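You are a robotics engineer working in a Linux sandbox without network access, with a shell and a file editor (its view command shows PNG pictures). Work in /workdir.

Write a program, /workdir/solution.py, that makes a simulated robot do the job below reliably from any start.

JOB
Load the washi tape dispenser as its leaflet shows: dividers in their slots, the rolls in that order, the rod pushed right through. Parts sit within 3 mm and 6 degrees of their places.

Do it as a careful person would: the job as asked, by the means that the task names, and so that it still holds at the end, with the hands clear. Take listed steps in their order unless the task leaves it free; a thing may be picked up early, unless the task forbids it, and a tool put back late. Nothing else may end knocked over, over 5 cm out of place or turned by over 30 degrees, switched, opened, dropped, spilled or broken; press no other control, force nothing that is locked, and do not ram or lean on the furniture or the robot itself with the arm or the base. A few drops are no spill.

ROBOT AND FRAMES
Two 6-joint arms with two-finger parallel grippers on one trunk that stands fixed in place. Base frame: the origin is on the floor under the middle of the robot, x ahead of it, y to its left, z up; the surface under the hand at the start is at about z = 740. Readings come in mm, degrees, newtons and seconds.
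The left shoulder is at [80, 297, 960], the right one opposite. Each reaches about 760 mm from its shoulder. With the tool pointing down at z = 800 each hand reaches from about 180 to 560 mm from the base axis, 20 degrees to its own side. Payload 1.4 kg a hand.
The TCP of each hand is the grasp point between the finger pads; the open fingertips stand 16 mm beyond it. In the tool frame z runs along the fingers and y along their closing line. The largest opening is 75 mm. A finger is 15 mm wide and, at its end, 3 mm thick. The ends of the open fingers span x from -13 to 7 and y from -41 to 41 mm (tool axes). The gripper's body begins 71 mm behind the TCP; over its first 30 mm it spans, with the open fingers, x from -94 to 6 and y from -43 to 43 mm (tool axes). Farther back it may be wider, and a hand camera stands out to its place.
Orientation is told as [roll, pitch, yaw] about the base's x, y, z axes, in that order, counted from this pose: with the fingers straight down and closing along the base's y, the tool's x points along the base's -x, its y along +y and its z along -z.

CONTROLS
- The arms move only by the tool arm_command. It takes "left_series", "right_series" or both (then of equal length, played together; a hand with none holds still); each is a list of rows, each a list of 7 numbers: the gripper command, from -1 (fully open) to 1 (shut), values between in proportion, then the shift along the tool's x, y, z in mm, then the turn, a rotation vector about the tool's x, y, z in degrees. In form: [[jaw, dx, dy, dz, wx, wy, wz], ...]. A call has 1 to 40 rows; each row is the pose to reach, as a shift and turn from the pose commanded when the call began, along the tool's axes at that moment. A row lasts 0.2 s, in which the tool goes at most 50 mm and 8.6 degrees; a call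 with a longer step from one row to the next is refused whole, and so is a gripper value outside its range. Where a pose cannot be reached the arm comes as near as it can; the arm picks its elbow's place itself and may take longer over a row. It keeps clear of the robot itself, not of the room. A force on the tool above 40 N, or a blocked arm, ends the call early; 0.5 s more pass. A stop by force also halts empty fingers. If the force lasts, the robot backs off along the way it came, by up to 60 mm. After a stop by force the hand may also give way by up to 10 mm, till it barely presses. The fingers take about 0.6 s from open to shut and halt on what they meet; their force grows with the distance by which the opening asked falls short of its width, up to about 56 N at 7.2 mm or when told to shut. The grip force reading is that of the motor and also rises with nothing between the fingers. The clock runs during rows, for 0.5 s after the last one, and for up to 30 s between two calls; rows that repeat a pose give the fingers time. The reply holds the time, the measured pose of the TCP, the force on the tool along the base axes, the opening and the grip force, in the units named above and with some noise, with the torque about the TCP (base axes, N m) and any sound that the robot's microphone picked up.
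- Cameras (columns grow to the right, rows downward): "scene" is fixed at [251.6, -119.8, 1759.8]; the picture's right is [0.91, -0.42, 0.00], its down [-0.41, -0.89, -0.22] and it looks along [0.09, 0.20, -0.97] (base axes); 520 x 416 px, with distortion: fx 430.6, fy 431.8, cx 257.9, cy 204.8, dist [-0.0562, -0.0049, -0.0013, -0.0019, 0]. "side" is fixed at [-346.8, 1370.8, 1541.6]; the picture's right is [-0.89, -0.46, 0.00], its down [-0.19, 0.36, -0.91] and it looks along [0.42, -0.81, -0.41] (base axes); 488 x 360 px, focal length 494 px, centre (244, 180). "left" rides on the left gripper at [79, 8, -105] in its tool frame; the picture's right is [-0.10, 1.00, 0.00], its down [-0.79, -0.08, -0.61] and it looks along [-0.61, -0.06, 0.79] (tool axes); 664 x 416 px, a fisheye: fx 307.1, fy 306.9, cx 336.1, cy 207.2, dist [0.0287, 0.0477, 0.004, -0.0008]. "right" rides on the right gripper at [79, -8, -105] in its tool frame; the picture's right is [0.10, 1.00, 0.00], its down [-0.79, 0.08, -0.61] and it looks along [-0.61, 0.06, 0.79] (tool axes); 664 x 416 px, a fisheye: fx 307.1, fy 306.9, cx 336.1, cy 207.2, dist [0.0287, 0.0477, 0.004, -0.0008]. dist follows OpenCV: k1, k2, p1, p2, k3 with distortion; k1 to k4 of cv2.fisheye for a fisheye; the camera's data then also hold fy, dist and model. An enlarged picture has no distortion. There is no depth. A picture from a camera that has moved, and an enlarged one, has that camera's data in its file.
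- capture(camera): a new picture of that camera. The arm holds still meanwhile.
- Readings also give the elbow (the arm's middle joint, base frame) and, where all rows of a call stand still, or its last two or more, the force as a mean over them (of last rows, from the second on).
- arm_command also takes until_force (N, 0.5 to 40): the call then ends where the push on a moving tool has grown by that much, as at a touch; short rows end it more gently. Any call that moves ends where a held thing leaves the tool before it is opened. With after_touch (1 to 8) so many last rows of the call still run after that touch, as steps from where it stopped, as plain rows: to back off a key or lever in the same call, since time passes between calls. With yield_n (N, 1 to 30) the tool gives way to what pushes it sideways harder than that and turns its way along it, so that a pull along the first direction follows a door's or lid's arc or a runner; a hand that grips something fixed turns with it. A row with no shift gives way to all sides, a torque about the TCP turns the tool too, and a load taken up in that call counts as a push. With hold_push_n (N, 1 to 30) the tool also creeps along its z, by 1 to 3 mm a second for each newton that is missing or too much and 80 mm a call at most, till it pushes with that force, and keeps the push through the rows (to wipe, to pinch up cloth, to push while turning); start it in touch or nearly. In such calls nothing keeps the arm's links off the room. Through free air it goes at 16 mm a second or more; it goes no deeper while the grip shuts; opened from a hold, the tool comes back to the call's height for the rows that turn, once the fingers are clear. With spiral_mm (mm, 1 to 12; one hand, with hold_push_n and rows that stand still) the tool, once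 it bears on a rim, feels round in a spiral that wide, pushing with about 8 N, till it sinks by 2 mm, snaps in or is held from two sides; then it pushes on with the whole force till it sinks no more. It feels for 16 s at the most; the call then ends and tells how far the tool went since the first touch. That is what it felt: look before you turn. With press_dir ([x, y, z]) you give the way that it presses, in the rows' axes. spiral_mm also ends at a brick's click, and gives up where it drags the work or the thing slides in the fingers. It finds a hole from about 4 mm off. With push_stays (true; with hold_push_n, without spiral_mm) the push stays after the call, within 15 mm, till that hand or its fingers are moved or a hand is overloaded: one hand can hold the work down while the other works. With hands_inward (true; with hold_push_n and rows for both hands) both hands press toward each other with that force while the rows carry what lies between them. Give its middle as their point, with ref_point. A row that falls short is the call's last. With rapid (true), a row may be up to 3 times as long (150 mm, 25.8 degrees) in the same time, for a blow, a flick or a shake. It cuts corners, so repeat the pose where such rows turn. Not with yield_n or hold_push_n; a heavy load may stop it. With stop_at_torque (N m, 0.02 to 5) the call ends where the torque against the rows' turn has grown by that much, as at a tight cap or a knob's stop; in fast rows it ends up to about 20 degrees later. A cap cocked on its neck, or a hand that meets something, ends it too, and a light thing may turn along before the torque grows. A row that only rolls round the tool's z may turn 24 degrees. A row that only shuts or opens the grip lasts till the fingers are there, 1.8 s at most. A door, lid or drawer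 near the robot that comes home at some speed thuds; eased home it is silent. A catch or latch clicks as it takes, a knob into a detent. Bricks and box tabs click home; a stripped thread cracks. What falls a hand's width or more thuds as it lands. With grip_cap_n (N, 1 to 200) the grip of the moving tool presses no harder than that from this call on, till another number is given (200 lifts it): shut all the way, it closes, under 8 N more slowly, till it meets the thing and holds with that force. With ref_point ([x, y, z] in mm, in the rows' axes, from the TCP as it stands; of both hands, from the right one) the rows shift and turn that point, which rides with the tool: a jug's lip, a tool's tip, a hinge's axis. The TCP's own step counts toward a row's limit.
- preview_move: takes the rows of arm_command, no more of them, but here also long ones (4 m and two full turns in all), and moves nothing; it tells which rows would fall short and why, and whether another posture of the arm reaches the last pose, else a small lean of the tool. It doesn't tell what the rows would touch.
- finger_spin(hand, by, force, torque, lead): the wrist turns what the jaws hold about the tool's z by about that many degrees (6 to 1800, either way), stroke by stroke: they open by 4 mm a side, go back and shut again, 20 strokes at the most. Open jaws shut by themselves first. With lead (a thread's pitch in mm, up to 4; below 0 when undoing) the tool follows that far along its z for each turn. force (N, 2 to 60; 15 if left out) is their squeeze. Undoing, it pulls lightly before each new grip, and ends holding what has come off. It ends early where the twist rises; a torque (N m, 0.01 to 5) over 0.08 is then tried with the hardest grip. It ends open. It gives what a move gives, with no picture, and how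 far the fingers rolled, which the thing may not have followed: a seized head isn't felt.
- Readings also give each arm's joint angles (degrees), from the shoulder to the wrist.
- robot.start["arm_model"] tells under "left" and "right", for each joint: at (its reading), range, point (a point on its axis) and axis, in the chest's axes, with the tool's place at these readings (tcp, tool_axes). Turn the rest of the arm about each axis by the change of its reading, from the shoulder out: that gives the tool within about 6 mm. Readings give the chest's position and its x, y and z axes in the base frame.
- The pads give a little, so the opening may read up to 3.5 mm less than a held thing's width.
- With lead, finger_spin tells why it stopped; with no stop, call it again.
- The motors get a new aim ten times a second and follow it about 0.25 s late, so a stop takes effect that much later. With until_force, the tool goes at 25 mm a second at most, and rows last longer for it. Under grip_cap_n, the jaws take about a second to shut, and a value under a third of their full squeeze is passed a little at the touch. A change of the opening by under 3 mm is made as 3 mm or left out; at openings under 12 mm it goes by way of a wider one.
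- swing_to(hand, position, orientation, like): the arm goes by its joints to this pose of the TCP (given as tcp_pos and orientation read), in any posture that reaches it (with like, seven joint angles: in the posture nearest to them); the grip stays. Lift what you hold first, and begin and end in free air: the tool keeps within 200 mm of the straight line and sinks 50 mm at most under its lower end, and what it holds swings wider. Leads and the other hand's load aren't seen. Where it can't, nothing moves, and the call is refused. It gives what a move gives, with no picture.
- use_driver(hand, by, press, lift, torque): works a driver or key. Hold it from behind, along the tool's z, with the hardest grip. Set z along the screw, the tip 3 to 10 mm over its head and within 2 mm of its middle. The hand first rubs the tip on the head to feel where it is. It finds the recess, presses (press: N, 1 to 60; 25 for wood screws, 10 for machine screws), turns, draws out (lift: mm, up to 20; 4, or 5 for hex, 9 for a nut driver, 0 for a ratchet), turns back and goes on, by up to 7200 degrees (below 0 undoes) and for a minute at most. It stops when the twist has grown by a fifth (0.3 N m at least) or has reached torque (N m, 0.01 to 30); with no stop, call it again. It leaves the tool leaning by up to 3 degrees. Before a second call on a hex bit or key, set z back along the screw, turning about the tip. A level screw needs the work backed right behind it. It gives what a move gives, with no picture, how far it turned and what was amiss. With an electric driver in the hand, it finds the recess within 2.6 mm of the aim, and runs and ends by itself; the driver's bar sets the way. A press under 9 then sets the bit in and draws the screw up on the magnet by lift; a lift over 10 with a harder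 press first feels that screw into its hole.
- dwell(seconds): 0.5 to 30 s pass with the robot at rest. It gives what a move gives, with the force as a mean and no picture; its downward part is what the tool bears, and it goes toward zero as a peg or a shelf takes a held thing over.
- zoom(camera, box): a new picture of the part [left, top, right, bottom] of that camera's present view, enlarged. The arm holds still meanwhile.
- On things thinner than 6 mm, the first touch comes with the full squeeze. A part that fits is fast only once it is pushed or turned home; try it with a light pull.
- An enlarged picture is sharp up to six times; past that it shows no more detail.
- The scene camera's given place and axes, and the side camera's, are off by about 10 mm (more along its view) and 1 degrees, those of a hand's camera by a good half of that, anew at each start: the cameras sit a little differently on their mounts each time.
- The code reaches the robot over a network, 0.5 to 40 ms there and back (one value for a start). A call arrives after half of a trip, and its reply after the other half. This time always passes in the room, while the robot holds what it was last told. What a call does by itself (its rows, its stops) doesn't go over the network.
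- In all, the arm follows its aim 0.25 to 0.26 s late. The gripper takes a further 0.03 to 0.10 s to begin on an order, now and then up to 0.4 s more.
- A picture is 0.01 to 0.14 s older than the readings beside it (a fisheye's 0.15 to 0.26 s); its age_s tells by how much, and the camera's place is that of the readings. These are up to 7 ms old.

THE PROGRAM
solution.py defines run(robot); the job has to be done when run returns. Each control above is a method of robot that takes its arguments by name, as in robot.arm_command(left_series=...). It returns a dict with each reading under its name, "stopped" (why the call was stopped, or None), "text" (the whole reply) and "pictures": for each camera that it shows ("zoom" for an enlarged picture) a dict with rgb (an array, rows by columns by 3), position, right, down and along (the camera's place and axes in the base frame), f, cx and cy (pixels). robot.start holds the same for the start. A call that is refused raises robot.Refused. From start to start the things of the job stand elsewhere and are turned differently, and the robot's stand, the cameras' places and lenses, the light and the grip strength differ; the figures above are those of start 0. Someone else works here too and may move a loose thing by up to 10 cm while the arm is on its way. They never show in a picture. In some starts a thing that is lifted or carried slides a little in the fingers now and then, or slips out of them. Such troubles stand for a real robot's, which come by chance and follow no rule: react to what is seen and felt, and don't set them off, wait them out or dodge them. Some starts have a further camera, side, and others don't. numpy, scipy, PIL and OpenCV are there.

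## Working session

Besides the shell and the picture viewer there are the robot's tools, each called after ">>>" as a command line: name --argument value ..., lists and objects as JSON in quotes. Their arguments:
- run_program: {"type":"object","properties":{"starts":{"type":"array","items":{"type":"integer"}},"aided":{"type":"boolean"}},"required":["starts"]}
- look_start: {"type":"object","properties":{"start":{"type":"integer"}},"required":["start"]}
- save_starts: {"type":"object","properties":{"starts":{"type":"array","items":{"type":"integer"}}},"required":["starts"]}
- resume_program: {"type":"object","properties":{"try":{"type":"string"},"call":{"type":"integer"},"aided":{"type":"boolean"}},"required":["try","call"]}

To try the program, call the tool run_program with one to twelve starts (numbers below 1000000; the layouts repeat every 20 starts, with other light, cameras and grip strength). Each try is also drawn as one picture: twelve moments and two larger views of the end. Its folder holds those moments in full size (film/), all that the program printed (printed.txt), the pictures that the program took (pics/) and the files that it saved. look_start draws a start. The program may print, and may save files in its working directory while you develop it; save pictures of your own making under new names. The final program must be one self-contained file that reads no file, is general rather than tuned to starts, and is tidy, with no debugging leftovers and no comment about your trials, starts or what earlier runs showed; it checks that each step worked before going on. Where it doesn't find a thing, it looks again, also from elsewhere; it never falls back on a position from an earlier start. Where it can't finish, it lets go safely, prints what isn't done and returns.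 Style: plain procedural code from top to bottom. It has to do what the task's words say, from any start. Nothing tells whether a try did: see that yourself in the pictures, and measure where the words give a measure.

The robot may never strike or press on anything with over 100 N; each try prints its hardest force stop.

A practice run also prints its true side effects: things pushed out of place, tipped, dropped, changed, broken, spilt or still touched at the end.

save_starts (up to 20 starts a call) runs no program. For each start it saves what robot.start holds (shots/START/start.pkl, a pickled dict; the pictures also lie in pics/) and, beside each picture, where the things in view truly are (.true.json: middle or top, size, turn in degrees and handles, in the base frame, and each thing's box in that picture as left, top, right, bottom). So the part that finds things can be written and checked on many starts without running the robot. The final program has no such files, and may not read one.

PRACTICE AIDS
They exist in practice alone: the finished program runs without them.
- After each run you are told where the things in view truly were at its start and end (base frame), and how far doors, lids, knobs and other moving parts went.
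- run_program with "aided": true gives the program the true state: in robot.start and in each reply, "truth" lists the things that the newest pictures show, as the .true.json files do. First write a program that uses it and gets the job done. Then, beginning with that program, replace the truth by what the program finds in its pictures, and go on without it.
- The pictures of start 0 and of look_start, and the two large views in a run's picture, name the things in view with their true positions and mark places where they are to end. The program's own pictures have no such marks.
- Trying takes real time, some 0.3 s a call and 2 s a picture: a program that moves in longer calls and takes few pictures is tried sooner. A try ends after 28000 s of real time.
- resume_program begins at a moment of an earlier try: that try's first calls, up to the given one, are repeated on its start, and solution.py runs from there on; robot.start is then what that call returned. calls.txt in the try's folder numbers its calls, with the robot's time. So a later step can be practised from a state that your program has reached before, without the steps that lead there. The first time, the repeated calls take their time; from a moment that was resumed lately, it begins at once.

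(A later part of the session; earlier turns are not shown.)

```bash
cd /workdir && wc -l src/*.py && cat mk.sh && cat src/10_geometry.py src/20_fit.py
```

```text
  214 src/10_geometry.py
  200 src/20_fit.py
  255 src/30_arm.py
  216 src/40_survey.py
  473 src/50_parts.py
   87 src/60_main.py
 1445 total
#!/bin/bash
cd /workdir; cat src/*.py dbg.py "$@" > solution.py; python3 -c "import solution"
"""Load the washi tape dispenser: dividers, rolls in the leaflet's order, then the rod.

The arm's readings are too coarse for the fits, so each part is steered by the hand
cameras: edge models of the dispenser, the parts and the fingers are fitted to
enlarged pictures. Lengths are in mm, angles in degrees, poses are 4 x 4 matrices.
"""
import itertools

import cv2
import numpy as np
from numpy.linalg import inv, norm
from scipy.spatial import ConvexHull
from scipy.spatial.transform import Rotation

HANDS = ("left", "right")
OTHER = {"left": "right", "right": "left"}
TOOL_DOWN = np.diag([-1.0, 1.0, -1.0])
BOARD_Z = 748.0

# The dispenser's frame lies on the board under the middle of the trough,
# x away from the cutter, y along the rod towards the blind hole.
PITCH = 28.65
AXIS_Z = 37.4
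WALL_Y = 64.9
WALL_TOP = 56.0
SLOT_TOP = 26.0
SLOT_FLOOR = 8.0
ROD_LENGTH = 125.0

# Hue from, hue to, least saturation.
COLOURS = {"pink": (300, 365, 0.15), "yellow": (41, 64, 0.42), "green": (105, 172, 0.2), "blue": (217, 250, 0.36),
           "wood": (8, 39, 0.28), "board": (175, 217, 0.07), "printed blue": (205, 260, 0.17)}
ROLL_COLOURS = ("blue", "green", "pink", "yellow")


class Trouble(Exception):
    """A step that could not be done."""


# ---------------------------------------------------------------- poses

def rotation(vector):
    return Rotation.from_rotvec(np.array(vector, float), degrees=True).as_matrix()


def rotvec(matrix):
    return Rotation.from_matrix(matrix).as_rotvec(degrees=True)


def frame(place=(0, 0, 0), axes=np.eye(3)):
    pose = np.eye(4)
    pose[:3, :3], pose[:3, 3] = axes, place
    return pose


def step(x=0.0, y=0.0, z=0.0, rx=0.0, ry=0.0, rz=0.0):
    return frame((x, y, z), rotation((rx, ry, rz)))


def twist(pose):
    """Shift and rotation vector of a pose: the inverse of step."""
    return np.r_[pose[:3, 3], rotvec(pose[:3, :3])]


def apply(pose, points):
    return np.asarray(points, float) @ pose[:3, :3].T + pose[:3, 3]


def shifted(pose, shift):
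    return frame(pose[:3, 3] + shift, pose[:3, :3])


def gap(goal, pose):
    """Shift and turn from a pose to a goal, along the base axes."""
    return np.r_[goal[:3, 3] - pose[:3, 3], rotvec(goal[:3, :3] @ pose[:3, :3].T)]


def displaced(pose, change):
    """The pose after a shift and turn along the base axes: the inverse of gap."""
    return frame(pose[:3, 3] + change[:3], rotation(change[3:]) @ pose[:3, :3])


def tool_axes(yaw=0.0, lean_x=0.0, lean_y=0.0):
    """Fingers down, turned by yaw, then leaning to point towards +y and +x."""
    return rotation((0, -lean_x, 0)) @ rotation((lean_y, 0, 0)) @ rotation((0, 0, yaw)) @ TOOL_DOWN


# ---------------------------------------------------------------- edge models

def new_shape():
    """Edge points with their directions, convex solids with their corners, and turned profiles of (radius, y)."""
    return {"points": np.zeros((0, 3)), "ways": np.zeros((0, 3)), "solids": [], "corners": [], "profiles": []}


def line_points(a, b, spacing):
    a, b = np.array(a, float), np.array(b, float)
    length = norm(b - a)
    count = max(2, int(length / spacing))
    along = np.linspace(0.9, length - 0.9, count) / length
    return a + along[:, None] * (b - a), np.tile((b - a) / length, (count, 1))


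def add_edges(shape, points, ways):
    shape["points"] = np.vstack([shape["points"], points])
    shape["ways"] = np.vstack([shape["ways"], ways])


def add_path(shape, corners, spacing=2.5):
    for a, b in zip(corners, corners[1:]):
        add_edges(shape, *line_points(a, b, spacing))


def add_solid(shape, corners):
    planes = np.unique(ConvexHull(np.array(corners, float)).equations.round(4), axis=0)
    shape["solids"].append(planes + [0, 0, 0, 0.3])
    shape["corners"].extend(corners)


def box_corners(xs, ys, zs):
    return [(x, y, z) for x in xs for y in ys for z in zs]


def add_box(shape, xs, ys, zs, spacing=2.5, underside=True):
    for x, y in zip(np.repeat(xs, 2), np.tile(ys, 2)):
        add_path(shape, [(x, y, zs[0]), (x, y, zs[1])], spacing)
    for z in zs if underside else zs[1:]:
        add_path(shape, [(xs[i], ys[j], z) for i, j in ((0, 0), (0, 1), (1, 1), (1, 0), (0, 0))], spacing)
    add_solid(shape, box_corners(xs, ys, zs))


def circle(radius, y, count, z=0.0):
    angles = np.arange(count) * 2 * np.pi / count
    return np.c_[radius * np.cos(angles), np.full(count, y), z + radius * np.sin(angles)]


def add_ring(shape, radius, y, count, z=0.0):
    add_edges(shape, circle(radius, y, count, z), np.cross(circle(1.0, 0.0, count), (0, 1, 0)))


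def add_turned(shape, profile):
    shape["profiles"].append(np.array(profile, float))
    add_solid(shape, np.vstack([circle(radius, y, 16) for radius, y in profile]))


def dispenser_shape():
    shape = new_shape()
    add_box(shape, (-63.8, 35.7), (-64.8, 64.8), (0, 7.2), 4)
    add_box(shape, (-62.7, -55.9), (-62.6, 62.6), (7.2, 29.9), 4, False)
    add_box(shape, (-61.1, -57.4), (-62.6, 62.6), (29.9, 34), 4, False)
    add_solid(shape, box_corners((-12, 12), (-55, 55), (0, 14.1)))
    profile = [(0, 14.15), (10.1, 14.15), (22, SLOT_TOP), (28.35, SLOT_TOP)]
    beds = np.array([-55, -PITCH - 2.35, 2.35 - PITCH, -2.35, 2.35, PITCH - 2.35, PITCH + 2.35, 55]).reshape(4, 2)
    for side in (-1, 1):
        add_box(shape, (-35.7, 35.7), (side * 55.1, side * 64.8), (7.2, 55.75), 2.5, False)
        add_solid(shape, box_corners((side * 28.35, side * 35.7), (-55, 55), (0, SLOT_TOP)))
        add_path(shape, [(side * 35.7, y, SLOT_TOP) for y in (-55, 55)], 4)
        for bed in beds:
            add_solid(shape, [(side * x, y, h) for x, z in profile[1:] for h in (0, z) for y in bed])
            for x, z in profile[1:3]:
                add_path(shape, [(side * x, y, z) for y in bed], 5)
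        for y in beds.ravel()[1:-1]:
            add_path(shape, [(side * x, y, z) for x, z in profile])
    for y in (-64.8, -55.1, 55.1):
        add_ring(shape, 6.4, y, 20, AXIS_Z)
    return shape


def divider_shape():
    """The frame lies in the middle of the lower edge. The short edges weigh much, as they tell the distance edge-on."""
    shape = new_shape()
    add_box(shape, (-27.85, 27.85), (-1.88, 1.88), (0.15, 47.85), 1.3)
    for x, z in itertools.product((-27.85, 27.85), (0.15, 47.85)):
        add_path(shape, [(x, -1.88, z), (x, 1.88, z)], 0.3)
    for y in (-1.9, 1.9):
        add_ring(shape, 6.9, y, 24, 29.1)
    return shape


def roll_shape():
    shape = new_shape()
    add_turned(shape, [(23, -10), (23, 10)])
    for y in (-10, 10):
        add_ring(shape, 23, y, 80)
        add_ring(shape, 16.5, y, 30)
    return shape


def rod_shape():
    """The frame lies where the shaft leaves the knob, y towards the tip."""
    shape = new_shape()
    add_turned(shape, [(0, -20), (10, -20), (11.41, -19.41), (12, -18), (12, -2), (11.41, -0.59), (10, 0), (0, 0)])
    add_turned(shape, [(6, 0), (6, 122), (4, 125), (0, 125)])
    add_ring(shape, 6, 0.1, 12)
    return shape


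def hand_shape(width):
    """The fingers' outline as their own camera sees it, and the gripper's bulk."""
    shape = new_shape()
    for side in (-1, 1):
        outline = [(-63.2, 2.5, -50), (-8.3, 0, 16), (6, 0, 16), (6, 2.8, 16), (6, 7.45, -11.4), (6, 17.1, -35)]
        outline = [(x, side * (width / 2 + y), z) for x, y, z in outline]
        add_path(shape, outline, 1.5)
        for near, far in (((17, -9, 4), (-12, -33, 8.5)), ((-12, -33, 8.5), (-71, -82, 33))):
            add_solid(shape, [(x, side * (width / 2 + y), z) for z, back, thick in (near, far)
                              for x in (7, back) for y in (-0.8, thick)])
    add_solid(shape, box_corners((-94, 8), (-55, 55), (-110, -65)))
    add_solid(shape, box_corners((-76, -12), (-32, 32), (-200, -110)))
    return shape


DISPENSER, DIVIDER, ROLL, ROD = dispenser_shape(), divider_shape(), roll_shape(), rod_shape()


# ---------------------------------------------------------------- fitting models to pictures

def camera_pose(picture):
    axes = np.column_stack([picture["right"], picture["down"], picture["along"]])
    return frame(picture["position"], Rotation.from_matrix(axes).as_matrix())


def project(lens, points):
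    """Pixels of points given in the camera's frame; enlarged pictures have no distortion."""
    flat = points[..., :2] / np.maximum(points[..., 2:], 1.0)
    if lens.get("model") == "fisheye":
        radius = np.maximum(norm(flat, axis=-1, keepdims=True), 1e-9)
        angle = np.arctan(radius)
        flat = flat / radius * angle * (1 + sum(k * angle ** (2 * i + 2) for i, k in enumerate(lens["dist"])))
    return flat * (lens["f"], lens.get("fy", lens["f"])) + (lens["cx"], lens["cy"])


def make_view(picture, pose):
    """A picture prepared for edge fitting, taken by a camera at the given pose."""
    image = cv2.GaussianBlur(16 * np.sqrt(picture["rgb"].astype(np.float32) + 4), (0, 0), 0.9)
    grain = np.median(norm(cv2.Sobel(image, -1, 1, 0), axis=2)) / 8
    small = cv2.resize(image, None, fx=0.5, fy=0.5, interpolation=cv2.INTER_AREA)
    gx, gy = cv2.Sobel(small, -1, 1, 0) / 8, cv2.Sobel(small, -1, 0, 1) / 8
    angles = np.arange(8) * np.pi / 8
    slopes = [norm(gx * np.cos(a) + gy * np.sin(a), axis=2).astype(np.float32) for a in angles]
    maps = []
    for k in range(8):
        edge = np.clip((slopes[k] - 2.5 * slopes[k - 4] - grain) / 9, 0, 1).astype(np.float32)
        maps.append(cv2.GaussianBlur(cv2.dilate(edge, np.ones((2, 2))), (0, 0), 1.0)[::2, ::2])
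    return {"lens": picture, "pose": pose, "image": image, "least": max(1.6, 3 * grain), "maps": np.array(maps)}


def hidden(shape, pose, eye, points):
    """Which points lie behind or within the shape's solids, seen from the eye."""
    eye, points = apply(inv(pose), eye), apply(inv(pose), points)
    covered = np.zeros(len(points), bool)
    for planes in shape["solids"]:
        rate = (points - eye) @ planes[:, :3].T
        rate[rate == 0] = 1e-12
        cross = -(planes[:, :3] @ eye + planes[:, 3]) / rate
        covered |= np.where(rate < 0, cross, 0).max(1) < np.where(rate > 0, cross, 1).min(1).clip(max=1)
    return covered


def outline_of(profile, eye):
    """Points and directions of a turned profile's outline, seen from the eye: its flanks and its rims."""
    pieces, reach = [], np.hypot(eye[0], eye[2])
    for (radius, y0), (other, y1) in zip(profile, profile[1:]):
        if radius == other < reach:
            for angle in np.arctan2(eye[2], eye[0]) + np.array([-1, 1]) * np.arccos(radius / reach):
                pieces.append(line_points(*[(radius * np.cos(angle), y, radius * np.sin(angle)) for y in (y0, y1)], 1.5))
    radial, slopes = circle(1.0, 0.0, 64), np.diff(profile, axis=0)
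    for k, (radius, y) in enumerate(profile[1:-1]):
        before, after = (dy * (radial @ eye - radius) > dr * (eye[1] - y) for dr, dy in slopes[k:k + 2])
        pieces.append((circle(radius, y, 64)[before != after], np.cross(radial, (0, 1, 0))[before != after]))
    return pieces


def visible_edges(view, shape, pose, screens):
    """The shape's edge points, with their directions, that the view should show."""
    eye = view["pose"][:3, 3]
    pieces = [(shape["points"], shape["ways"])]
    for profile in shape["profiles"]:
        pieces += outline_of(profile, apply(inv(pose), eye))
    points, ways = map(np.vstack, zip(*pieces))
    placed = apply(pose, points)
    seen = ~hidden(shape, pose, eye, placed) if shape.get("opaque", True) else np.ones(len(points), bool)
    for other, other_pose in screens:
        seen &= ~hidden(other, other_pose, eye, placed)
    local = apply(inv(view["pose"]), placed)
    pixels = project(view["lens"], local)
    seen &= (local[:, 2] > 20) & (pixels > 4).all(1) & (pixels < np.array(view["image"].shape[1::-1]) - 5).all(1)
    return points[seen], ways[seen]


def edge_pixels(view, pose, points, ways):
    """Pixels of edge points and the edges' normals in the picture."""
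    to_camera = inv(view["pose"]) @ pose
    pixels = project(view["lens"], apply(to_camera, points))
    along = project(view["lens"], apply(to_camera, points + 0.1 * ways)) - pixels
    return pixels, along[:, ::-1] * (1, -1) / np.maximum(norm(along, axis=1, keepdims=True), 1e-9)


def nearest_edges(view, pixels, normals, reach):
    """How far along each normal the likeliest edge lies, and how strong it is (0 to 1)."""
    offsets = np.arange(-int(reach) - 3, int(reach) + 4, dtype=float)
    lines = []
    for aside in (-2, 0, 2):
        at = pixels[:, None] + offsets[:, None] * normals[:, None] + aside * normals[:, None, ::-1] * (1, -1)
        lines.append(cv2.remap(view["image"], at.astype(np.float32), None, cv2.INTER_LINEAR,
                               borderMode=cv2.BORDER_REPLICATE))
    profile = sum(lines) / 3
    slope = norm(profile[:, 2:] - profile[:, :-2], axis=2) / 2
    slope -= 0.5 * norm(lines[2] - lines[0], axis=2)[:, 1:-1] / 4
    before, here, after = slope[:, :-2], slope[:, 1:-1], slope[:, 2:]
    places = offsets[2:-2] + np.clip((after - before) / (2 * (2 * here - before - after) + 1e-6), -0.5, 0.5)
    strength = np.where((here > before) & (here >= after) & (here > view["least"]), np.sqrt(np.clip(here / 14, 0, 1)), 0)
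    best = (strength * np.exp(-(places / reach) ** 2)).argmax(1)
    rows = np.arange(len(best))
    return places[rows, best], strength[rows, best]


def relative_poses(sightings):
    return [inv(view["pose"]) @ pose for view, _, pose, _ in sightings]


def adjust(scene, state, spread, ties=lambda state: np.zeros(1)):
    """Draw models onto the nearest edges in the pictures.

    scene(state) lists the sightings as (view, shape, pose, screens). The state is
    expected within spread of zero, and ties(state) is to be zero as well.
    Gives the state, and each sighting's met and shown edges.
    """
    weights = 1 / np.array(spread, float) ** 2
    here = relative_poses(scene(state))
    nudges = 0.01 * np.eye(len(state))
    nudged = [relative_poses(scene(state + nudge)) for nudge in nudges]
    follows = [np.transpose([twist(inv(pose) @ moved[k]) / 0.01 for moved in nudged]) for k, pose in enumerate(here)]
    strain = np.array([(ties(state + nudge) - ties(state)) / 0.01 for nudge in nudges])
    for reach in (10, 7, 5, 3, 2):
        matches = {}
        for k, (view, shape, pose, screens) in enumerate(scene(state)):
            points, ways = visible_edges(view, shape, pose, screens)
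            if len(points) >= 12:
                pixels, normals = edge_pixels(view, pose, points, ways)
                offset, strength = nearest_edges(view, pixels, normals, reach)
                matches[k] = (view["lens"], points, normals, pixels + offset[:, None] * normals, strength)
        for _ in range(3):
            stiffness, pull = np.diag(weights) + strain @ strain.T, -weights * state - strain @ ties(state)
            to_camera, counts = relative_poses(scene(state)), np.zeros((len(here), 2))
            for k, (lens, points, normals, found, strength) in matches.items():
                local = apply(to_camera[k], points)
                miss = ((found - project(lens, local)) * normals).sum(1)
                slope = np.c_[normals, -(normals * local[:, :2]).sum(1) / local[:, 2]]
                slope = slope * lens["f"] / local[:, 2:] @ to_camera[k][:3, :3]
                jacobian = np.c_[slope, np.radians(np.cross(points, slope))] @ follows[k]
                trust = 0.3 * strength / (1 + (miss / (0.4 * reach)) ** 2) ** 2
                stiffness += jacobian.T @ (trust[:, None] * jacobian)
                pull += jacobian.T @ (trust * miss)
                counts[k] = (strength * np.exp(-(miss / 1.5) ** 2)).sum(), len(points)
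            state = state + np.linalg.solve(stiffness, pull)
    return state, counts


def share_of(counts):
    met, shown = np.sum(counts, axis=0)
    return met / (shown + 15)


def refine(views, shape, pose, guess, spread, screens):
    """Fit one model, starting at a pose. Gives its pose and the share of its edges that are met."""
    state, counts = adjust(lambda state: [(view, shape, guess @ step(*state), screens) for view in views],
                           twist(inv(guess) @ pose), spread)
    return guess @ step(*state), share_of(counts)


def best_shifts(view, shape, pose, screens, span):
    """Slide the model across the picture by up to span mm. Gives the two best places, each as (match, pose)."""
    points, ways = visible_edges(view, shape, pose, screens)
    if len(points) < 12:
        return [(0.0, pose)] * 2
    thin = len(points) // 250 + 1
    points, ways = points[::thin], ways[::thin]
    pixels, normals = edge_pixels(view, pose, points, ways)
    sight = apply(inv(view["pose"]) @ pose, points).mean(0)
    cell = 4 * sight[2] / view["lens"]["f"]
    cells = int(min(60, np.ceil(span / cell)))
    maps = np.pad(view["maps"], ((0, 0), (cells, cells + 1), (cells, cells + 1)))
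    bins = np.round(np.arctan2(normals[:, 1], normals[:, 0]) * 8 / np.pi).astype(int) % 8
    total, places = np.zeros((2 * cells + 1, 2 * cells + 1), np.float32), []
    for k, (u, v) in zip(bins, np.round(pixels / 4).astype(int)):
        total += maps[k, v:v + 2 * cells + 1, u:u + 2 * cells + 1]
    for _ in range(2):
        _, match, _, (u, v) = cv2.minMaxLoc(total)
        aim = sight + cell * np.array([u - cells, v - cells, 0])
        swing = step(0, 0, 0, *np.degrees(np.cross(sight, aim) / norm(sight) / norm(aim)))
        places.append((match / (len(points) + 15 / thin), view["pose"] @ swing @ inv(view["pose"]) @ pose))
        cv2.circle(total, (u, v), int(0.35 * cells), 0, -1)
    return places


def best_poses(matches, count):
    return [pose for _, pose in sorted(matches, key=lambda match: -match[0])[:count]]


def locate(views, shape, guess, spread, screens, trials, span, keep=4):
    """Slide each trial pose over the first view, refine the best ones, and give the winner."""
    firsts, seconds = zip(*(best_shifts(views[0], shape, trial, screens, span) for trial in trials))
    starts = [guess] + best_poses(firsts, keep) + best_poses(seconds, keep - 2)
    return max((refine(views, shape, pose, guess, spread, screens) for pose in starts), key=lambda fit: fit[1])


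def swings(view, pose, turns, scales):
    """Trial poses: turned about the line of sight and moved along it."""
    eye = view["pose"][:3, 3]
    sight = pose[:3, 3] - eye
    return [frame(eye + scale * sight, rotation(turn * sight / norm(sight)) @ pose[:3, :3])
            for turn in turns for scale in scales]
```

```bash
cd /workdir && cat src/30_arm.py src/40_survey.py
```

```text
# ---------------------------------------------------------------- the arms

JOINTS = [0, 1, 3, 4, 5, 6]
WRIST = (0, 0, -166)
# Likely sizes of an arm's offsets: one in each joint, then a shift and a turn that are the same everywhere.
OFFSET_SPREAD = (1.2, 1.2, 1.2, 3, 3, 3, 7, 7, 4, 0.7, 0.7, 0.7)


def new_rig(robot):
    """All that the program knows while it runs."""
    rig = {"robot": robot, "readings": dict(robot.start), "arms": robot.start["arm_model"],
           "dispenser": frame(), "seated": [], "braced": False}
    for hand in HANDS:
        lens = robot.start["pictures"][hand]
        rig[hand] = {"lens": lens, "mount": inv(read_pose(rig, hand)) @ camera_pose(lens), "calibrated": False,
                     "gains": white_balance(lens["rgb"]), "jaw": -1.0, "offsets": np.zeros(12), "held": None,
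                     "home": read_pose(rig, hand)}
    return rig


def call(rig, control, **arguments):
    try:
        reply = getattr(rig["robot"], control)(**arguments)
    except rig["robot"].Refused as refusal:
        raise Trouble(f"the robot refused a call ({refusal})")
    rig["readings"].update(reply)
    return reply


def reading(rig, hand, name):
    return np.array(rig["readings"][hand + "_" + name], float)


def read_pose(rig, hand):
    axes = Rotation.from_euler("xyz", reading(rig, hand, "orientation"), degrees=True).as_matrix()
    return frame(reading(rig, hand, "tcp_pos"), axes @ TOOL_DOWN)


def joint_angles(rig, hand):
    return reading(rig, hand, "joint angles")[JOINTS]


def kinematics(rig, hand, angles):
    """The tool's pose at these joint angles, and its Jacobian (per degree)."""
    model = rig["arms"][hand]
    chain, axes, points = frame(rig["readings"]["chest position"]), [], []
    for joint, angle in zip(JOINTS, angles):
        axis, point = np.array(model["axis"][joint]), np.array(model["point"][joint])
        axes.append(chain[:3, :3] @ axis)
        points.append(apply(chain, point))
        turn = rotation(axis * (angle - model["at"][joint]))
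        chain = chain @ frame(point - turn @ point, turn)
    pose = chain @ frame(model["tcp"], np.array(model["tool_axes"]).T)
    return pose, np.vstack([np.radians(np.cross(axes, pose[:3, 3] - np.array(points))).T, np.transpose(axes)])


def offset_effects(rig, hand, angles):
    return np.c_[kinematics(rig, hand, angles)[1], np.eye(6)] * OFFSET_SPREAD


def arm_error(rig, hand, angles):
    """The shift and turn from the tool's reading to its true pose at these joint angles."""
    return offset_effects(rig, hand, angles) @ rig[hand]["offsets"]


def tool_pose(rig, hand):
    """Where the tool truly is: the reading, corrected by what the camera last saw."""
    return displaced(read_pose(rig, hand), arm_error(rig, hand, joint_angles(rig, hand)))


def correct(rig, hand, pose):
    """Take the tool to be at this pose, by the smallest offsets that explain its reading."""
    effects = offset_effects(rig, hand, joint_angles(rig, hand))
    rig[hand]["offsets"] = np.linalg.pinv(effects) @ gap(pose, read_pose(rig, hand))


def posture(rig, hand, goal):
    """The joint angles that bring the tool nearest to a pose, and by how much they miss it."""
    angles, scale = joint_angles(rig, hand), np.array([1, 1, 1, 3, 3, 3])
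    bias = gap(read_pose(rig, hand), kinematics(rig, hand, angles)[0])
    for _ in range(30):
        pose, jacobian = kinematics(rig, hand, angles)
        miss = gap(goal, displaced(pose, bias + arm_error(rig, hand, angles))) * scale
        if norm(miss) < 0.5:
            break
        jacobian = jacobian * scale[:, None]
        change = np.linalg.solve(jacobian.T @ jacobian + 0.02 * np.eye(6), jacobian.T @ miss)
        angles = angles + change * min(1, 25 / np.abs(change).max())
    return angles, norm(miss)


def leeway(rig, hand, goal):
    """Degrees that the tightest joint has left at this pose; below 0 where it can't be reached."""
    angles, miss = posture(rig, hand, goal)
    low, high = np.array(rig["arms"][hand]["range"])[JOINTS].T
    return min((angles - low).min(), (high - angles).min(), (angles[2] - 20) / 2) if miss < 0.5 else -10 - miss


def play(rig, hand, changes, **options):
    """Run rows given as shifts and turns along the base axes."""
    axes = read_pose(rig, hand)[:3, :3]
    rows = [[rig[hand]["jaw"], *map(float, np.r_[change[:3] @ axes, change[3:] @ axes])] for change in changes]
    reply = call(rig, "arm_command", **{hand + "_series": rows}, **options)
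    log("NOTE", hand, reply["stopped"], rig["readings"]["time_s"]) if reply["stopped"] else 0  #dev
    log("NOTE short", hand, rig["readings"]["time_s"], reply["text"][max(0, reply["text"].find("out of reach") - 40):][:170].replace("\n", " ")) if "out of reach" in reply["text"] else 0  #dev
    return reply


def move(rig, hand, goal, pace=30.0, **options):
    """Go straight to a pose, by at most pace mm a row."""
    change = gap(displaced(goal, -arm_error(rig, hand, posture(rig, hand, goal)[0])), read_pose(rig, hand))
    count = int(min(38, max(1, np.ceil(norm(change[:3]) / pace), np.ceil(norm(change[3:]) / 7))))
    reply = play(rig, hand, [change * min(1, (i + 1) / count) for i in range(count + 1)], **options)
    if reply["stopped"] and not options:
        raise Trouble(reply["stopped"])


def lift(rig, hand, height, pace=20.0):
    move(rig, hand, shifted(tool_pose(rig, hand), (0, 0, height)), pace)


def travel(rig, hand, goal):
    """Go to a pose by way of a height that clears everything on the board."""
    here = tool_pose(rig, hand)
    height = BOARD_Z + 125
    if here[2, 3] < height - 10 and norm((goal - here)[:2, 3]) > 15:
        lift(rig, hand, height - here[2, 3])
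    move(rig, hand, shifted(goal, (0, 0, max(0, height - goal[2, 3]))), 35)
    if goal[2, 3] < height:
        move(rig, hand, goal)


def set_jaws(rig, hand, width, **options):
    rig[hand]["jaw"] = float(np.clip(1 - width / 37.5, -1, 1))
    play(rig, hand, [np.zeros(6)] * 3, **options)


def press(rig, hand, changes, force):
    """Run rows given in the dispenser's axes while pressing down with a steady force."""
    axes = rig["dispenser"][:3, :3]
    changes = [np.r_[axes @ change[:3], axes @ change[3:]] for change in changes]
    play(rig, hand, changes, hold_push_n=force, press_dir=[-float(value) for value in read_pose(rig, hand)[2, :3]])


def zigzag(change, count):
    """Rows that make a change, then its opposite, and come back."""
    phases = 2 * np.pi * np.arange(1, count + 1) / count
    return np.outer(2 / np.pi * np.arcsin(np.sin(phases)), change)


def ramp(change, count, rise):
    """Rows that make a change within the first rise of them, and keep it."""
    return np.outer(np.minimum(1, np.arange(1, count + 1) / rise), change)


# ---------------------------------------------------------------- looking with a hand

def held_pose(rig, hand):
    return tool_pose(rig, hand) @ rig[hand]["grip"]


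def in_dispenser(rig, pose):
    return twist(inv(rig["dispenser"]) @ pose)


def loaded(rig, but=None):
    """The dispenser's shape, with its seated parts hiding what lies behind them."""
    parts = [part for part in rig["seated"] if part is not but]
    solids = [planes @ inv(part["place"]) for part in parts for planes in part["shape"]["solids"]]
    return dict(DISPENSER, solids=DISPENSER["solids"] + solids)


def screens_for(rig, part=None):
    """All known things that may hide a part, or else the dispenser."""
    screens = [(hand_shape(float(reading(rig, hand, "width"))), tool_pose(rig, hand)) for hand in HANDS]
    screens += [(rig[hand]["held"]["shape"], held_pose(rig, hand)) for hand in HANDS if rig[hand]["held"]]
    return screens + ([(loaded(rig, part), rig["dispenser"])] if part else [])


def look(rig, hand, points, margin):
    """An enlarged picture from a hand's camera that holds these points."""
    pose, lens = tool_pose(rig, hand) @ rig[hand]["mount"], rig[hand]["lens"]
    size = np.array(lens["rgb"].shape[1::-1])
    pixels = np.clip(project(lens, apply(inv(pose), points)), 0, size)
    half = np.clip(np.ptp(pixels, axis=0).max() / 2 + margin, 50, size.min() / 2 - 1)
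    middle = np.clip((pixels.min(0) + pixels.max(0)) / 2, half, size - half)
    box = [int(edge) for edge in (*(middle - half), *(middle + half))]
    return make_view(call(rig, "zoom", camera=hand, box=box)["pictures"]["zoom"], pose)


def calibrate_mount(rig, hand):
    """Find where the camera sits on the hand from the outline of the open fingers."""
    tool = tool_pose(rig, hand)
    fingers = dict(hand_shape(float(reading(rig, hand, "width"))), opaque=False)
    view = look(rig, hand, apply(tool, box_corners([5], (-50, 50), (16, -30))), 20)
    trials = swings(view, tool, [0], np.arange(0.88, 1.13, 0.02))
    found, share = locate([view], fingers, tool, (8, 8, 8, 0.5, 0.5, 0.5), [], trials, 16)
    log("mount", hand, share, twist(inv(tool) @ found))  #dev
    if share > 0.55:
        rig[hand].update(mount=inv(found) @ view["pose"], calibrated=True)


def dispenser_points(pose):
    return apply(pose, box_corners((-50, 36), (-65, 65), (10, WALL_TOP)))


def fit_dispenser(view, shape, guess, screens, span):
    """The dispenser's pose in a view, within span mm of the guess, and how well it fits."""
    spread = (20, 20, 20, 6, 6, 6)
    if span <= 10:
        return locate([view], shape, guess, spread, screens, swings(view, guess, (-1.5, 0, 1.5), (0.98, 1, 1.02)), span, 2)
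    trials = swings(view, guess, range(-8, 9, 2), np.arange(0.8, 1.21, 0.04))
    pose, share = locate([view], shape, guess, spread, screens, trials, span)
    for _ in range(4):
        middle, before = apply(pose, (0, 0, 30)), share
        tilts = [frame(middle) @ step(rx=rx, ry=ry) @ frame(-middle) @ pose for rx in (-4, 0, 4) for ry in (-4, 0, 4)]
        trials = [trial for tilt in tilts for trial in swings(view, tilt, [0], (0.97, 1, 1.03))]
        pose, share = locate([view], shape, pose, spread, screens, trials, 8)
        if share < before + 0.02:
            break
    return pose, share


def watch(rig, hand, span, points=np.zeros((0, 3))):
    """A view of the dispenser and of these points, with the hand's pose and the view's corrected by it."""
    known = rig["dispenser"]
    for span in (span, 45):
        view = look(rig, hand, np.vstack([dispenser_points(known), points]), 25 if span > 10 else 5)
        found, share = fit_dispenser(view, loaded(rig), known, screens_for(rig), span)
        view["share"] = share  #dev
        view["pose"] = known @ inv(found) @ view["pose"]
        tool = view["pose"] @ inv(rig[hand]["mount"])
        error = gap(tool, read_pose(rig, hand))
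        log("   watch", hand, share, gap(tool, tool_pose(rig, hand)).round(1), "err", error.round(1), "q", joint_angles(rig, hand).round()) if share < 0.5 or span > 10 or norm(found[:3, 3] - known[:3, 3]) > 3 else 0  #dev
        needed = np.interp(norm(gap(tool, tool_pose(rig, hand))[:3]), (5, 20), (0.47, 0.55))
        if share > needed and norm(error[:3]) < 50 and norm(error[3:]) < 20:
            correct(rig, hand, tool)
            return view
        draw(view, [(loaded(rig), known)], "nodisp")  #dev
    raise Trouble("the dispenser is not where it was")


def outward(hand):
    return 1 if hand == "left" else -1


def take_post(rig, hand):
    """Put a hand where its camera sees the dispenser from the side."""
    side = outward(hand)
    if not rig[hand]["held"]:
        rig[hand]["jaw"] = -1.0
    travel(rig, hand, rig["dispenser"] @ frame((-40, side * 232, 190), tool_axes(-70 * side, 10, -32 * side)))
    watch(rig, hand, 40)


# ---------------------------------------------------------------- finding things by their colours

def white_balance(rgb):
    """Gains that make the gripper's body, at the foot of a hand's picture, grey."""
    rows, columns = rgb.shape[:2]
    body = rgb[int(0.89 * rows):int(0.975 * rows), int(0.36 * columns):int(0.65 * columns)].reshape(-1, 3) + 1.0
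    tint = body[body.sum(1) <= np.percentile(body.sum(1), 70)].mean(0)
    return tint.mean() / tint


def colour_masks(rgb, gains):
    balanced = cv2.GaussianBlur((rgb * gains / 255).astype(np.float32), (0, 0), 0.8)
    hue, saturation, value = cv2.split(cv2.cvtColor(balanced, cv2.COLOR_RGB2HSV))
    masks = {name: ((hue - low) % 360 < high - low) & (saturation > least) & (value > 0.08)
             for name, (low, high, least) in COLOURS.items()}
    bright = np.median(value[masks["board"]]) if masks["board"].any() else 0.5
    masks["dark wood"] = masks["wood"] & (value < 0.8 * bright)
    masks["pale"] = ~masks["board"] & (saturation < 0.24) & (value > 0.6 * bright)
    masks["paper"] = (saturation < 0.15) & (value > 0.3)
    return masks


def blobs(mask, closing, opening):
    """The mask's patches as arrays of rows and columns, the largest first."""
    mask = cv2.morphologyEx(mask.astype(np.uint8), cv2.MORPH_CLOSE, np.ones((closing, closing)))
    count, labels, stats, _ = cv2.connectedComponentsWithStats(cv2.morphologyEx(mask, cv2.MORPH_OPEN, np.ones((opening, opening))))
    largest = 1 + np.argsort(-stats[1:, cv2.CC_STAT_AREA])[:8]
    return [np.argwhere(labels == label) for label in largest]


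def hull_mask(points, size):
    outline = cv2.convexHull(np.clip(points, -5000, 5000).astype(np.int32))
    return cv2.fillConvexPoly(np.zeros(size, np.uint8), outline, 1) > 0


def map_board(rig, hand, height):
    """A new picture laid onto a level plane over the board: its points and their colour masks."""
    picture = call(rig, "capture", camera=hand)["pictures"][hand]
    xs, ys = np.meshgrid(np.arange(100, 760, 2.5), np.arange(-600, 600, 2.5), indexing="ij")
    grid = np.dstack([xs, ys, np.full_like(xs, BOARD_Z + height)])
    local = apply(inv(tool_pose(rig, hand) @ rig[hand]["mount"]), grid)
    pixels = np.where(local[..., 2:] > 20, project(picture, local), -9).astype(np.float32)
    flat = cv2.remap(picture["rgb"], pixels, None, cv2.INTER_LINEAR)
    masks = colour_masks(flat, rig[hand]["gains"])
    pieces = blobs(masks["board"], 1, 7)
    pieces = [piece[:, ::-1] for piece in pieces if len(piece) > len(pieces[0]) / 5]
    masks["on board"] = hull_mask(np.vstack(pieces), xs.shape) if pieces else np.ones(xs.shape, bool)
    save_map(flat, masks, picture)  #dev
    return grid, masks


def square_up(rig, hands=HANDS):
    """Shift and turn the dispenser's pose till the wrists lie where their joints say."""
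    read, seen = (np.array([apply(pose(rig, hand), WRIST) for hand in hands]) * (1, 1, 0) for pose in (read_pose, tool_pose))
    read_line, seen_line = read[0] - read[-1], seen[0] - seen[-1]
    yaw = np.degrees(np.arctan2(np.cross(seen_line, read_line)[2], seen_line @ read_line))
    change = frame(read.mean(0)) @ step(rz=yaw) @ frame(-seen.mean(0))
    rig["dispenser"] = change @ rig["dispenser"]
    for hand in hands:
        correct(rig, hand, change @ tool_pose(rig, hand))
    log("NOTE dispenser" if norm(twist(change)[5]) > 1.2 else "squared", twist(rig["dispenser"]).round(1), rig["left"]["offsets"].round(1), rig["right"]["offsets"].round(1))  #dev


def take_lookout(rig, hand, x, y, z):
    """Put an open hand high over the board; far out it leans, since the wrist bends no more."""
    rig[hand]["jaw"] = -1.0
    travel(rig, hand, frame((np.clip(x, 280, 500), y, z), tool_axes(0, max(0, x - 340) / 9)))


def pale_patches(rig, hand):
    """Middles of the largest pale patches that a hand sees on the board."""
    grid, masks = map_board(rig, hand, 25)
    middles = [grid[tuple(patch.T)].mean(0) - (0, 0, 25) for patch in blobs(masks["pale"] & masks["on board"], 5, 9)]
    return [middle for middle in middles if middle[0] < 600 and abs(middle[1]) < 300][:2]


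def spot_dispenser(rig, hand):
    """Go over to the pale patches on the board and try them for the dispenser. Gives whether it was found."""
    side, lookout = outward(hand), tool_pose(rig, hand)
    for rough in pale_patches(rig, hand):
        take_lookout(rig, hand, rough[0] - 40, side * max(side * rough[1] + 90, 20), 955)
        for middle in pale_patches(rig, hand)[:1]:
            view = look(rig, hand, dispenser_points(frame(middle)), 40)
            for yaw in (0, 16, -16, 32, -32):
                rig["dispenser"] = frame(middle) @ step(rz=yaw) @ step(14)
                found, share = fit_dispenser(view, loaded(rig), rig["dispenser"], screens_for(rig), 50)
                log("spot", hand, rough, middle, yaw, share, twist(found))  #dev
                if share > 0.52 and abs(found[2, 3] - BOARD_Z) < 35 and norm(twist(found)[3:5]) < 12:
                    draw(view, [(DISPENSER, found)], "spot")  #dev
                    rig["dispenser"] = step(*found[:2, 3], BOARD_Z, rz=twist(found)[5])
                    correct(rig, hand, rig["dispenser"] @ inv(found) @ tool_pose(rig, hand))
                    square_up(rig, [hand])
                    return True
    travel(rig, hand, lookout)
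    return False


def sight_dispenser(rig):
    """Sight the dispenser from both sides. Gives whether it stands where it is thought to."""
    try:
        for hand in sorted(HANDS, key=lambda hand: abs(in_dispenser(rig, tool_pose(rig, hand))[1])):
            take_post(rig, hand)
    except Trouble:
        return False
    square_up(rig)
    return True


def find_dispenser(rig):
    """Look over the table from one pair of places after another, all with the elbows forward, clear of the wall."""
    for x, y in ((330, 230), (420, 230), (340, 320), (320, 140)):
        for hand in HANDS:
            rig[hand]["offsets"] = np.zeros(12)
            take_lookout(rig, hand, x, outward(hand) * y, 940)
            if not rig[hand]["calibrated"]:
                calibrate_mount(rig, hand)
        if all(rig[hand]["calibrated"] for hand in HANDS):
            if any(spot_dispenser(rig, hand) for hand in HANDS) and sight_dispenser(rig):
                return
    raise Trouble("the dispenser is not to be found")


def roll_colour(rig, hand, view, pose):
    masks = colour_masks(view["lens"]["rgb"], rig[hand]["gains"])
    inside = hull_mask(project(view["lens"], apply(inv(view["pose"]) @ pose, ROLL["corners"])), masks["pink"].shape)
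    return max(ROLL_COLOURS, key=lambda colour: (masks[colour] & inside).sum())


def fit_standing(view, part, middle, screens, span):
    """The best fit of a part that stands on the board, turned any way, within span mm of a point."""
    eye, shape, slid = view["pose"][:3, 3], part["shape"], []
    for yaw in range(-part["turns"] // 2, part["turns"] // 2, part["yaw step"]):
        trial = frame(middle) @ step(rz=yaw) @ frame(-np.array(part["middle"]))
        for match, pose in best_shifts(view, shape, trial, screens, span):
            sight = pose[:3, 3] - eye
            slid.append((match, frame(eye + sight * (trial[2, 3] - eye[2]) / sight[2], trial[:3, :3])))
    fits = [refine([view], shape, pose, pose, (8, 8, 2, 0.3, 0.01, 8), screens) for pose in best_poses(slid, 6)]
    return max(fits, key=lambda fit: fit[1])


def spot_part(rig, hand, part):
    """Try the patches of a part's colour outside the dispenser. Gives whether the part was found."""
    grid, masks = map_board(rig, hand, part["height"])
    eye = (tool_pose(rig, hand) @ rig[hand]["mount"])[:3, 3]
    rays = apply(rig["dispenser"], box_corners((-66, 38), (-68, 68), (0, 60))) - eye
    shadow = (eye + rays * (grid[0, 0, 2] - eye[2]) / rays[:, 2:] - grid[0, 0]) / 2.5
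    near = cv2.dilate(masks["on board"].astype(np.uint8), np.ones((1 if part["colour"] == "wood" else 25,) * 2)) > 0
    fits = []
    for patch in blobs(masks[part["colour"]] & near & ~hull_mask(shadow[:, 1::-1], near.shape), 3, 2)[:3]:
        points = grid[tuple(patch.T)]
        middle = (points.min(0) + points.max(0)) / 2
        radius = norm(points - middle, axis=1).max()
        if 0.4 * part["radius"] < radius < part["radius"] + 70:
            span = max(12, radius - part["radius"] + 12)
            view = look(rig, hand, middle + np.array(box_corners(*[(-radius, radius)] * 2, (0,))), 15)
            pose, share = fit_standing(view, part, middle, screens_for(rig, part), span)
            log("spot", part["name"], hand, radius, share, in_dispenser(rig, pose))  #dev
            draw(view, [(part["shape"], pose)], "spot", screens_for(rig, part))  #dev
            if share > 0.36 and (part["shape"] is not ROLL or roll_colour(rig, hand, view, pose) == part["colour"]):
                fits.append((share, pose))
    if fits:
        part["place"] = inv(rig["dispenser"]) @ max(fits, key=lambda fit: fit[0])[1]
    return bool(fits)


def find_part(rig, part):
    """Look for a loose part with one hand and then the other, from one place after another."""
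    for x, y, z in ((-65, 200, 205), (0, 260, 205), (-90, 120, 205), (-60, 320, 190)):
        for hand in (part["hand"], OTHER[part["hand"]]):
            take_post(rig, OTHER[hand])
            take_lookout(rig, hand, *apply(rig["dispenser"], (x, outward(hand) * y, z)))
            watch(rig, hand, 30)
            square_up(rig)
            if spot_part(rig, hand, part):
                return
    raise Trouble("the " + part["name"] + " is not to be found")


def cover(pixels, middle, radius):
    """The share of a disc that these pixels fill."""
    return (norm(pixels - middle, axis=1) < radius).sum() / (np.pi * radius ** 2)


def drawn_order(masks):
    """The colours of the largest row of four drawn rolls that has a knob at one end, that end last."""
    masks, sheet = dict(masks, blue=masks["printed blue"]), cv2.blur(masks["paper"] * 1.0, (91, 91)) > 0.45
    patches = [[(len(patch), *patch.mean(0)) for patch in blobs(masks[colour] & sheet, 3, 2)] for colour in ROLL_COLOURS]
    wood, rows = np.argwhere(masks["wood"]), []
    for four in itertools.product(*patches):
        areas, points = np.array(four)[:, 0], np.array(four)[:, 1:]
        along, across = ((points - points.mean(0)) @ np.linalg.svd(points - points.mean(0))[2].T).T
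        order, pitch = np.argsort(along), np.ptp(along) / 3
        if max(np.abs(np.diff(along[order]) - pitch).max(), np.abs(across).max()) > pitch / 4 or areas.min() < pitch ** 2 / 3:
            continue
        ends = points[order[[0, 3]]]
        knobs = [cover(wood, spot, 0.35 * pitch) for spot in ends + 0.42 * (ends - ends[::-1])]
        log("row", [ROLL_COLOURS[k] for k in order], areas, pitch, np.array(knobs))  #dev
        if max(knobs) > max(0.25, 3 * min(knobs)):
            rows.append((areas.sum(), [ROLL_COLOURS[k] for k in (order if knobs[1] > knobs[0] else order[::-1])]))
    return max(rows)[1] if rows else None


def read_leaflet(rig):
    """The rolls' colours from the blind end to the knob, as the leaflet behind the board shows them."""
    for y, lean in ((-60, 45), (-160, 45), (40, 45), (-60, 35), (-260, 45), (140, 45)):
        hand = "right" if y < 0 else "left"
        take_post(rig, OTHER[hand])
        travel(rig, hand, rig["dispenser"] @ frame((-10, y, 190), tool_axes(0, lean)))
        rgb = call(rig, "capture", camera=hand)["pictures"][hand]["rgb"]
        order = drawn_order(colour_masks(rgb, rig[hand]["gains"]))
        log("NOTE order", order)  #dev
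        if order:
            return order
    raise Trouble("the leaflet is not to be read")
```

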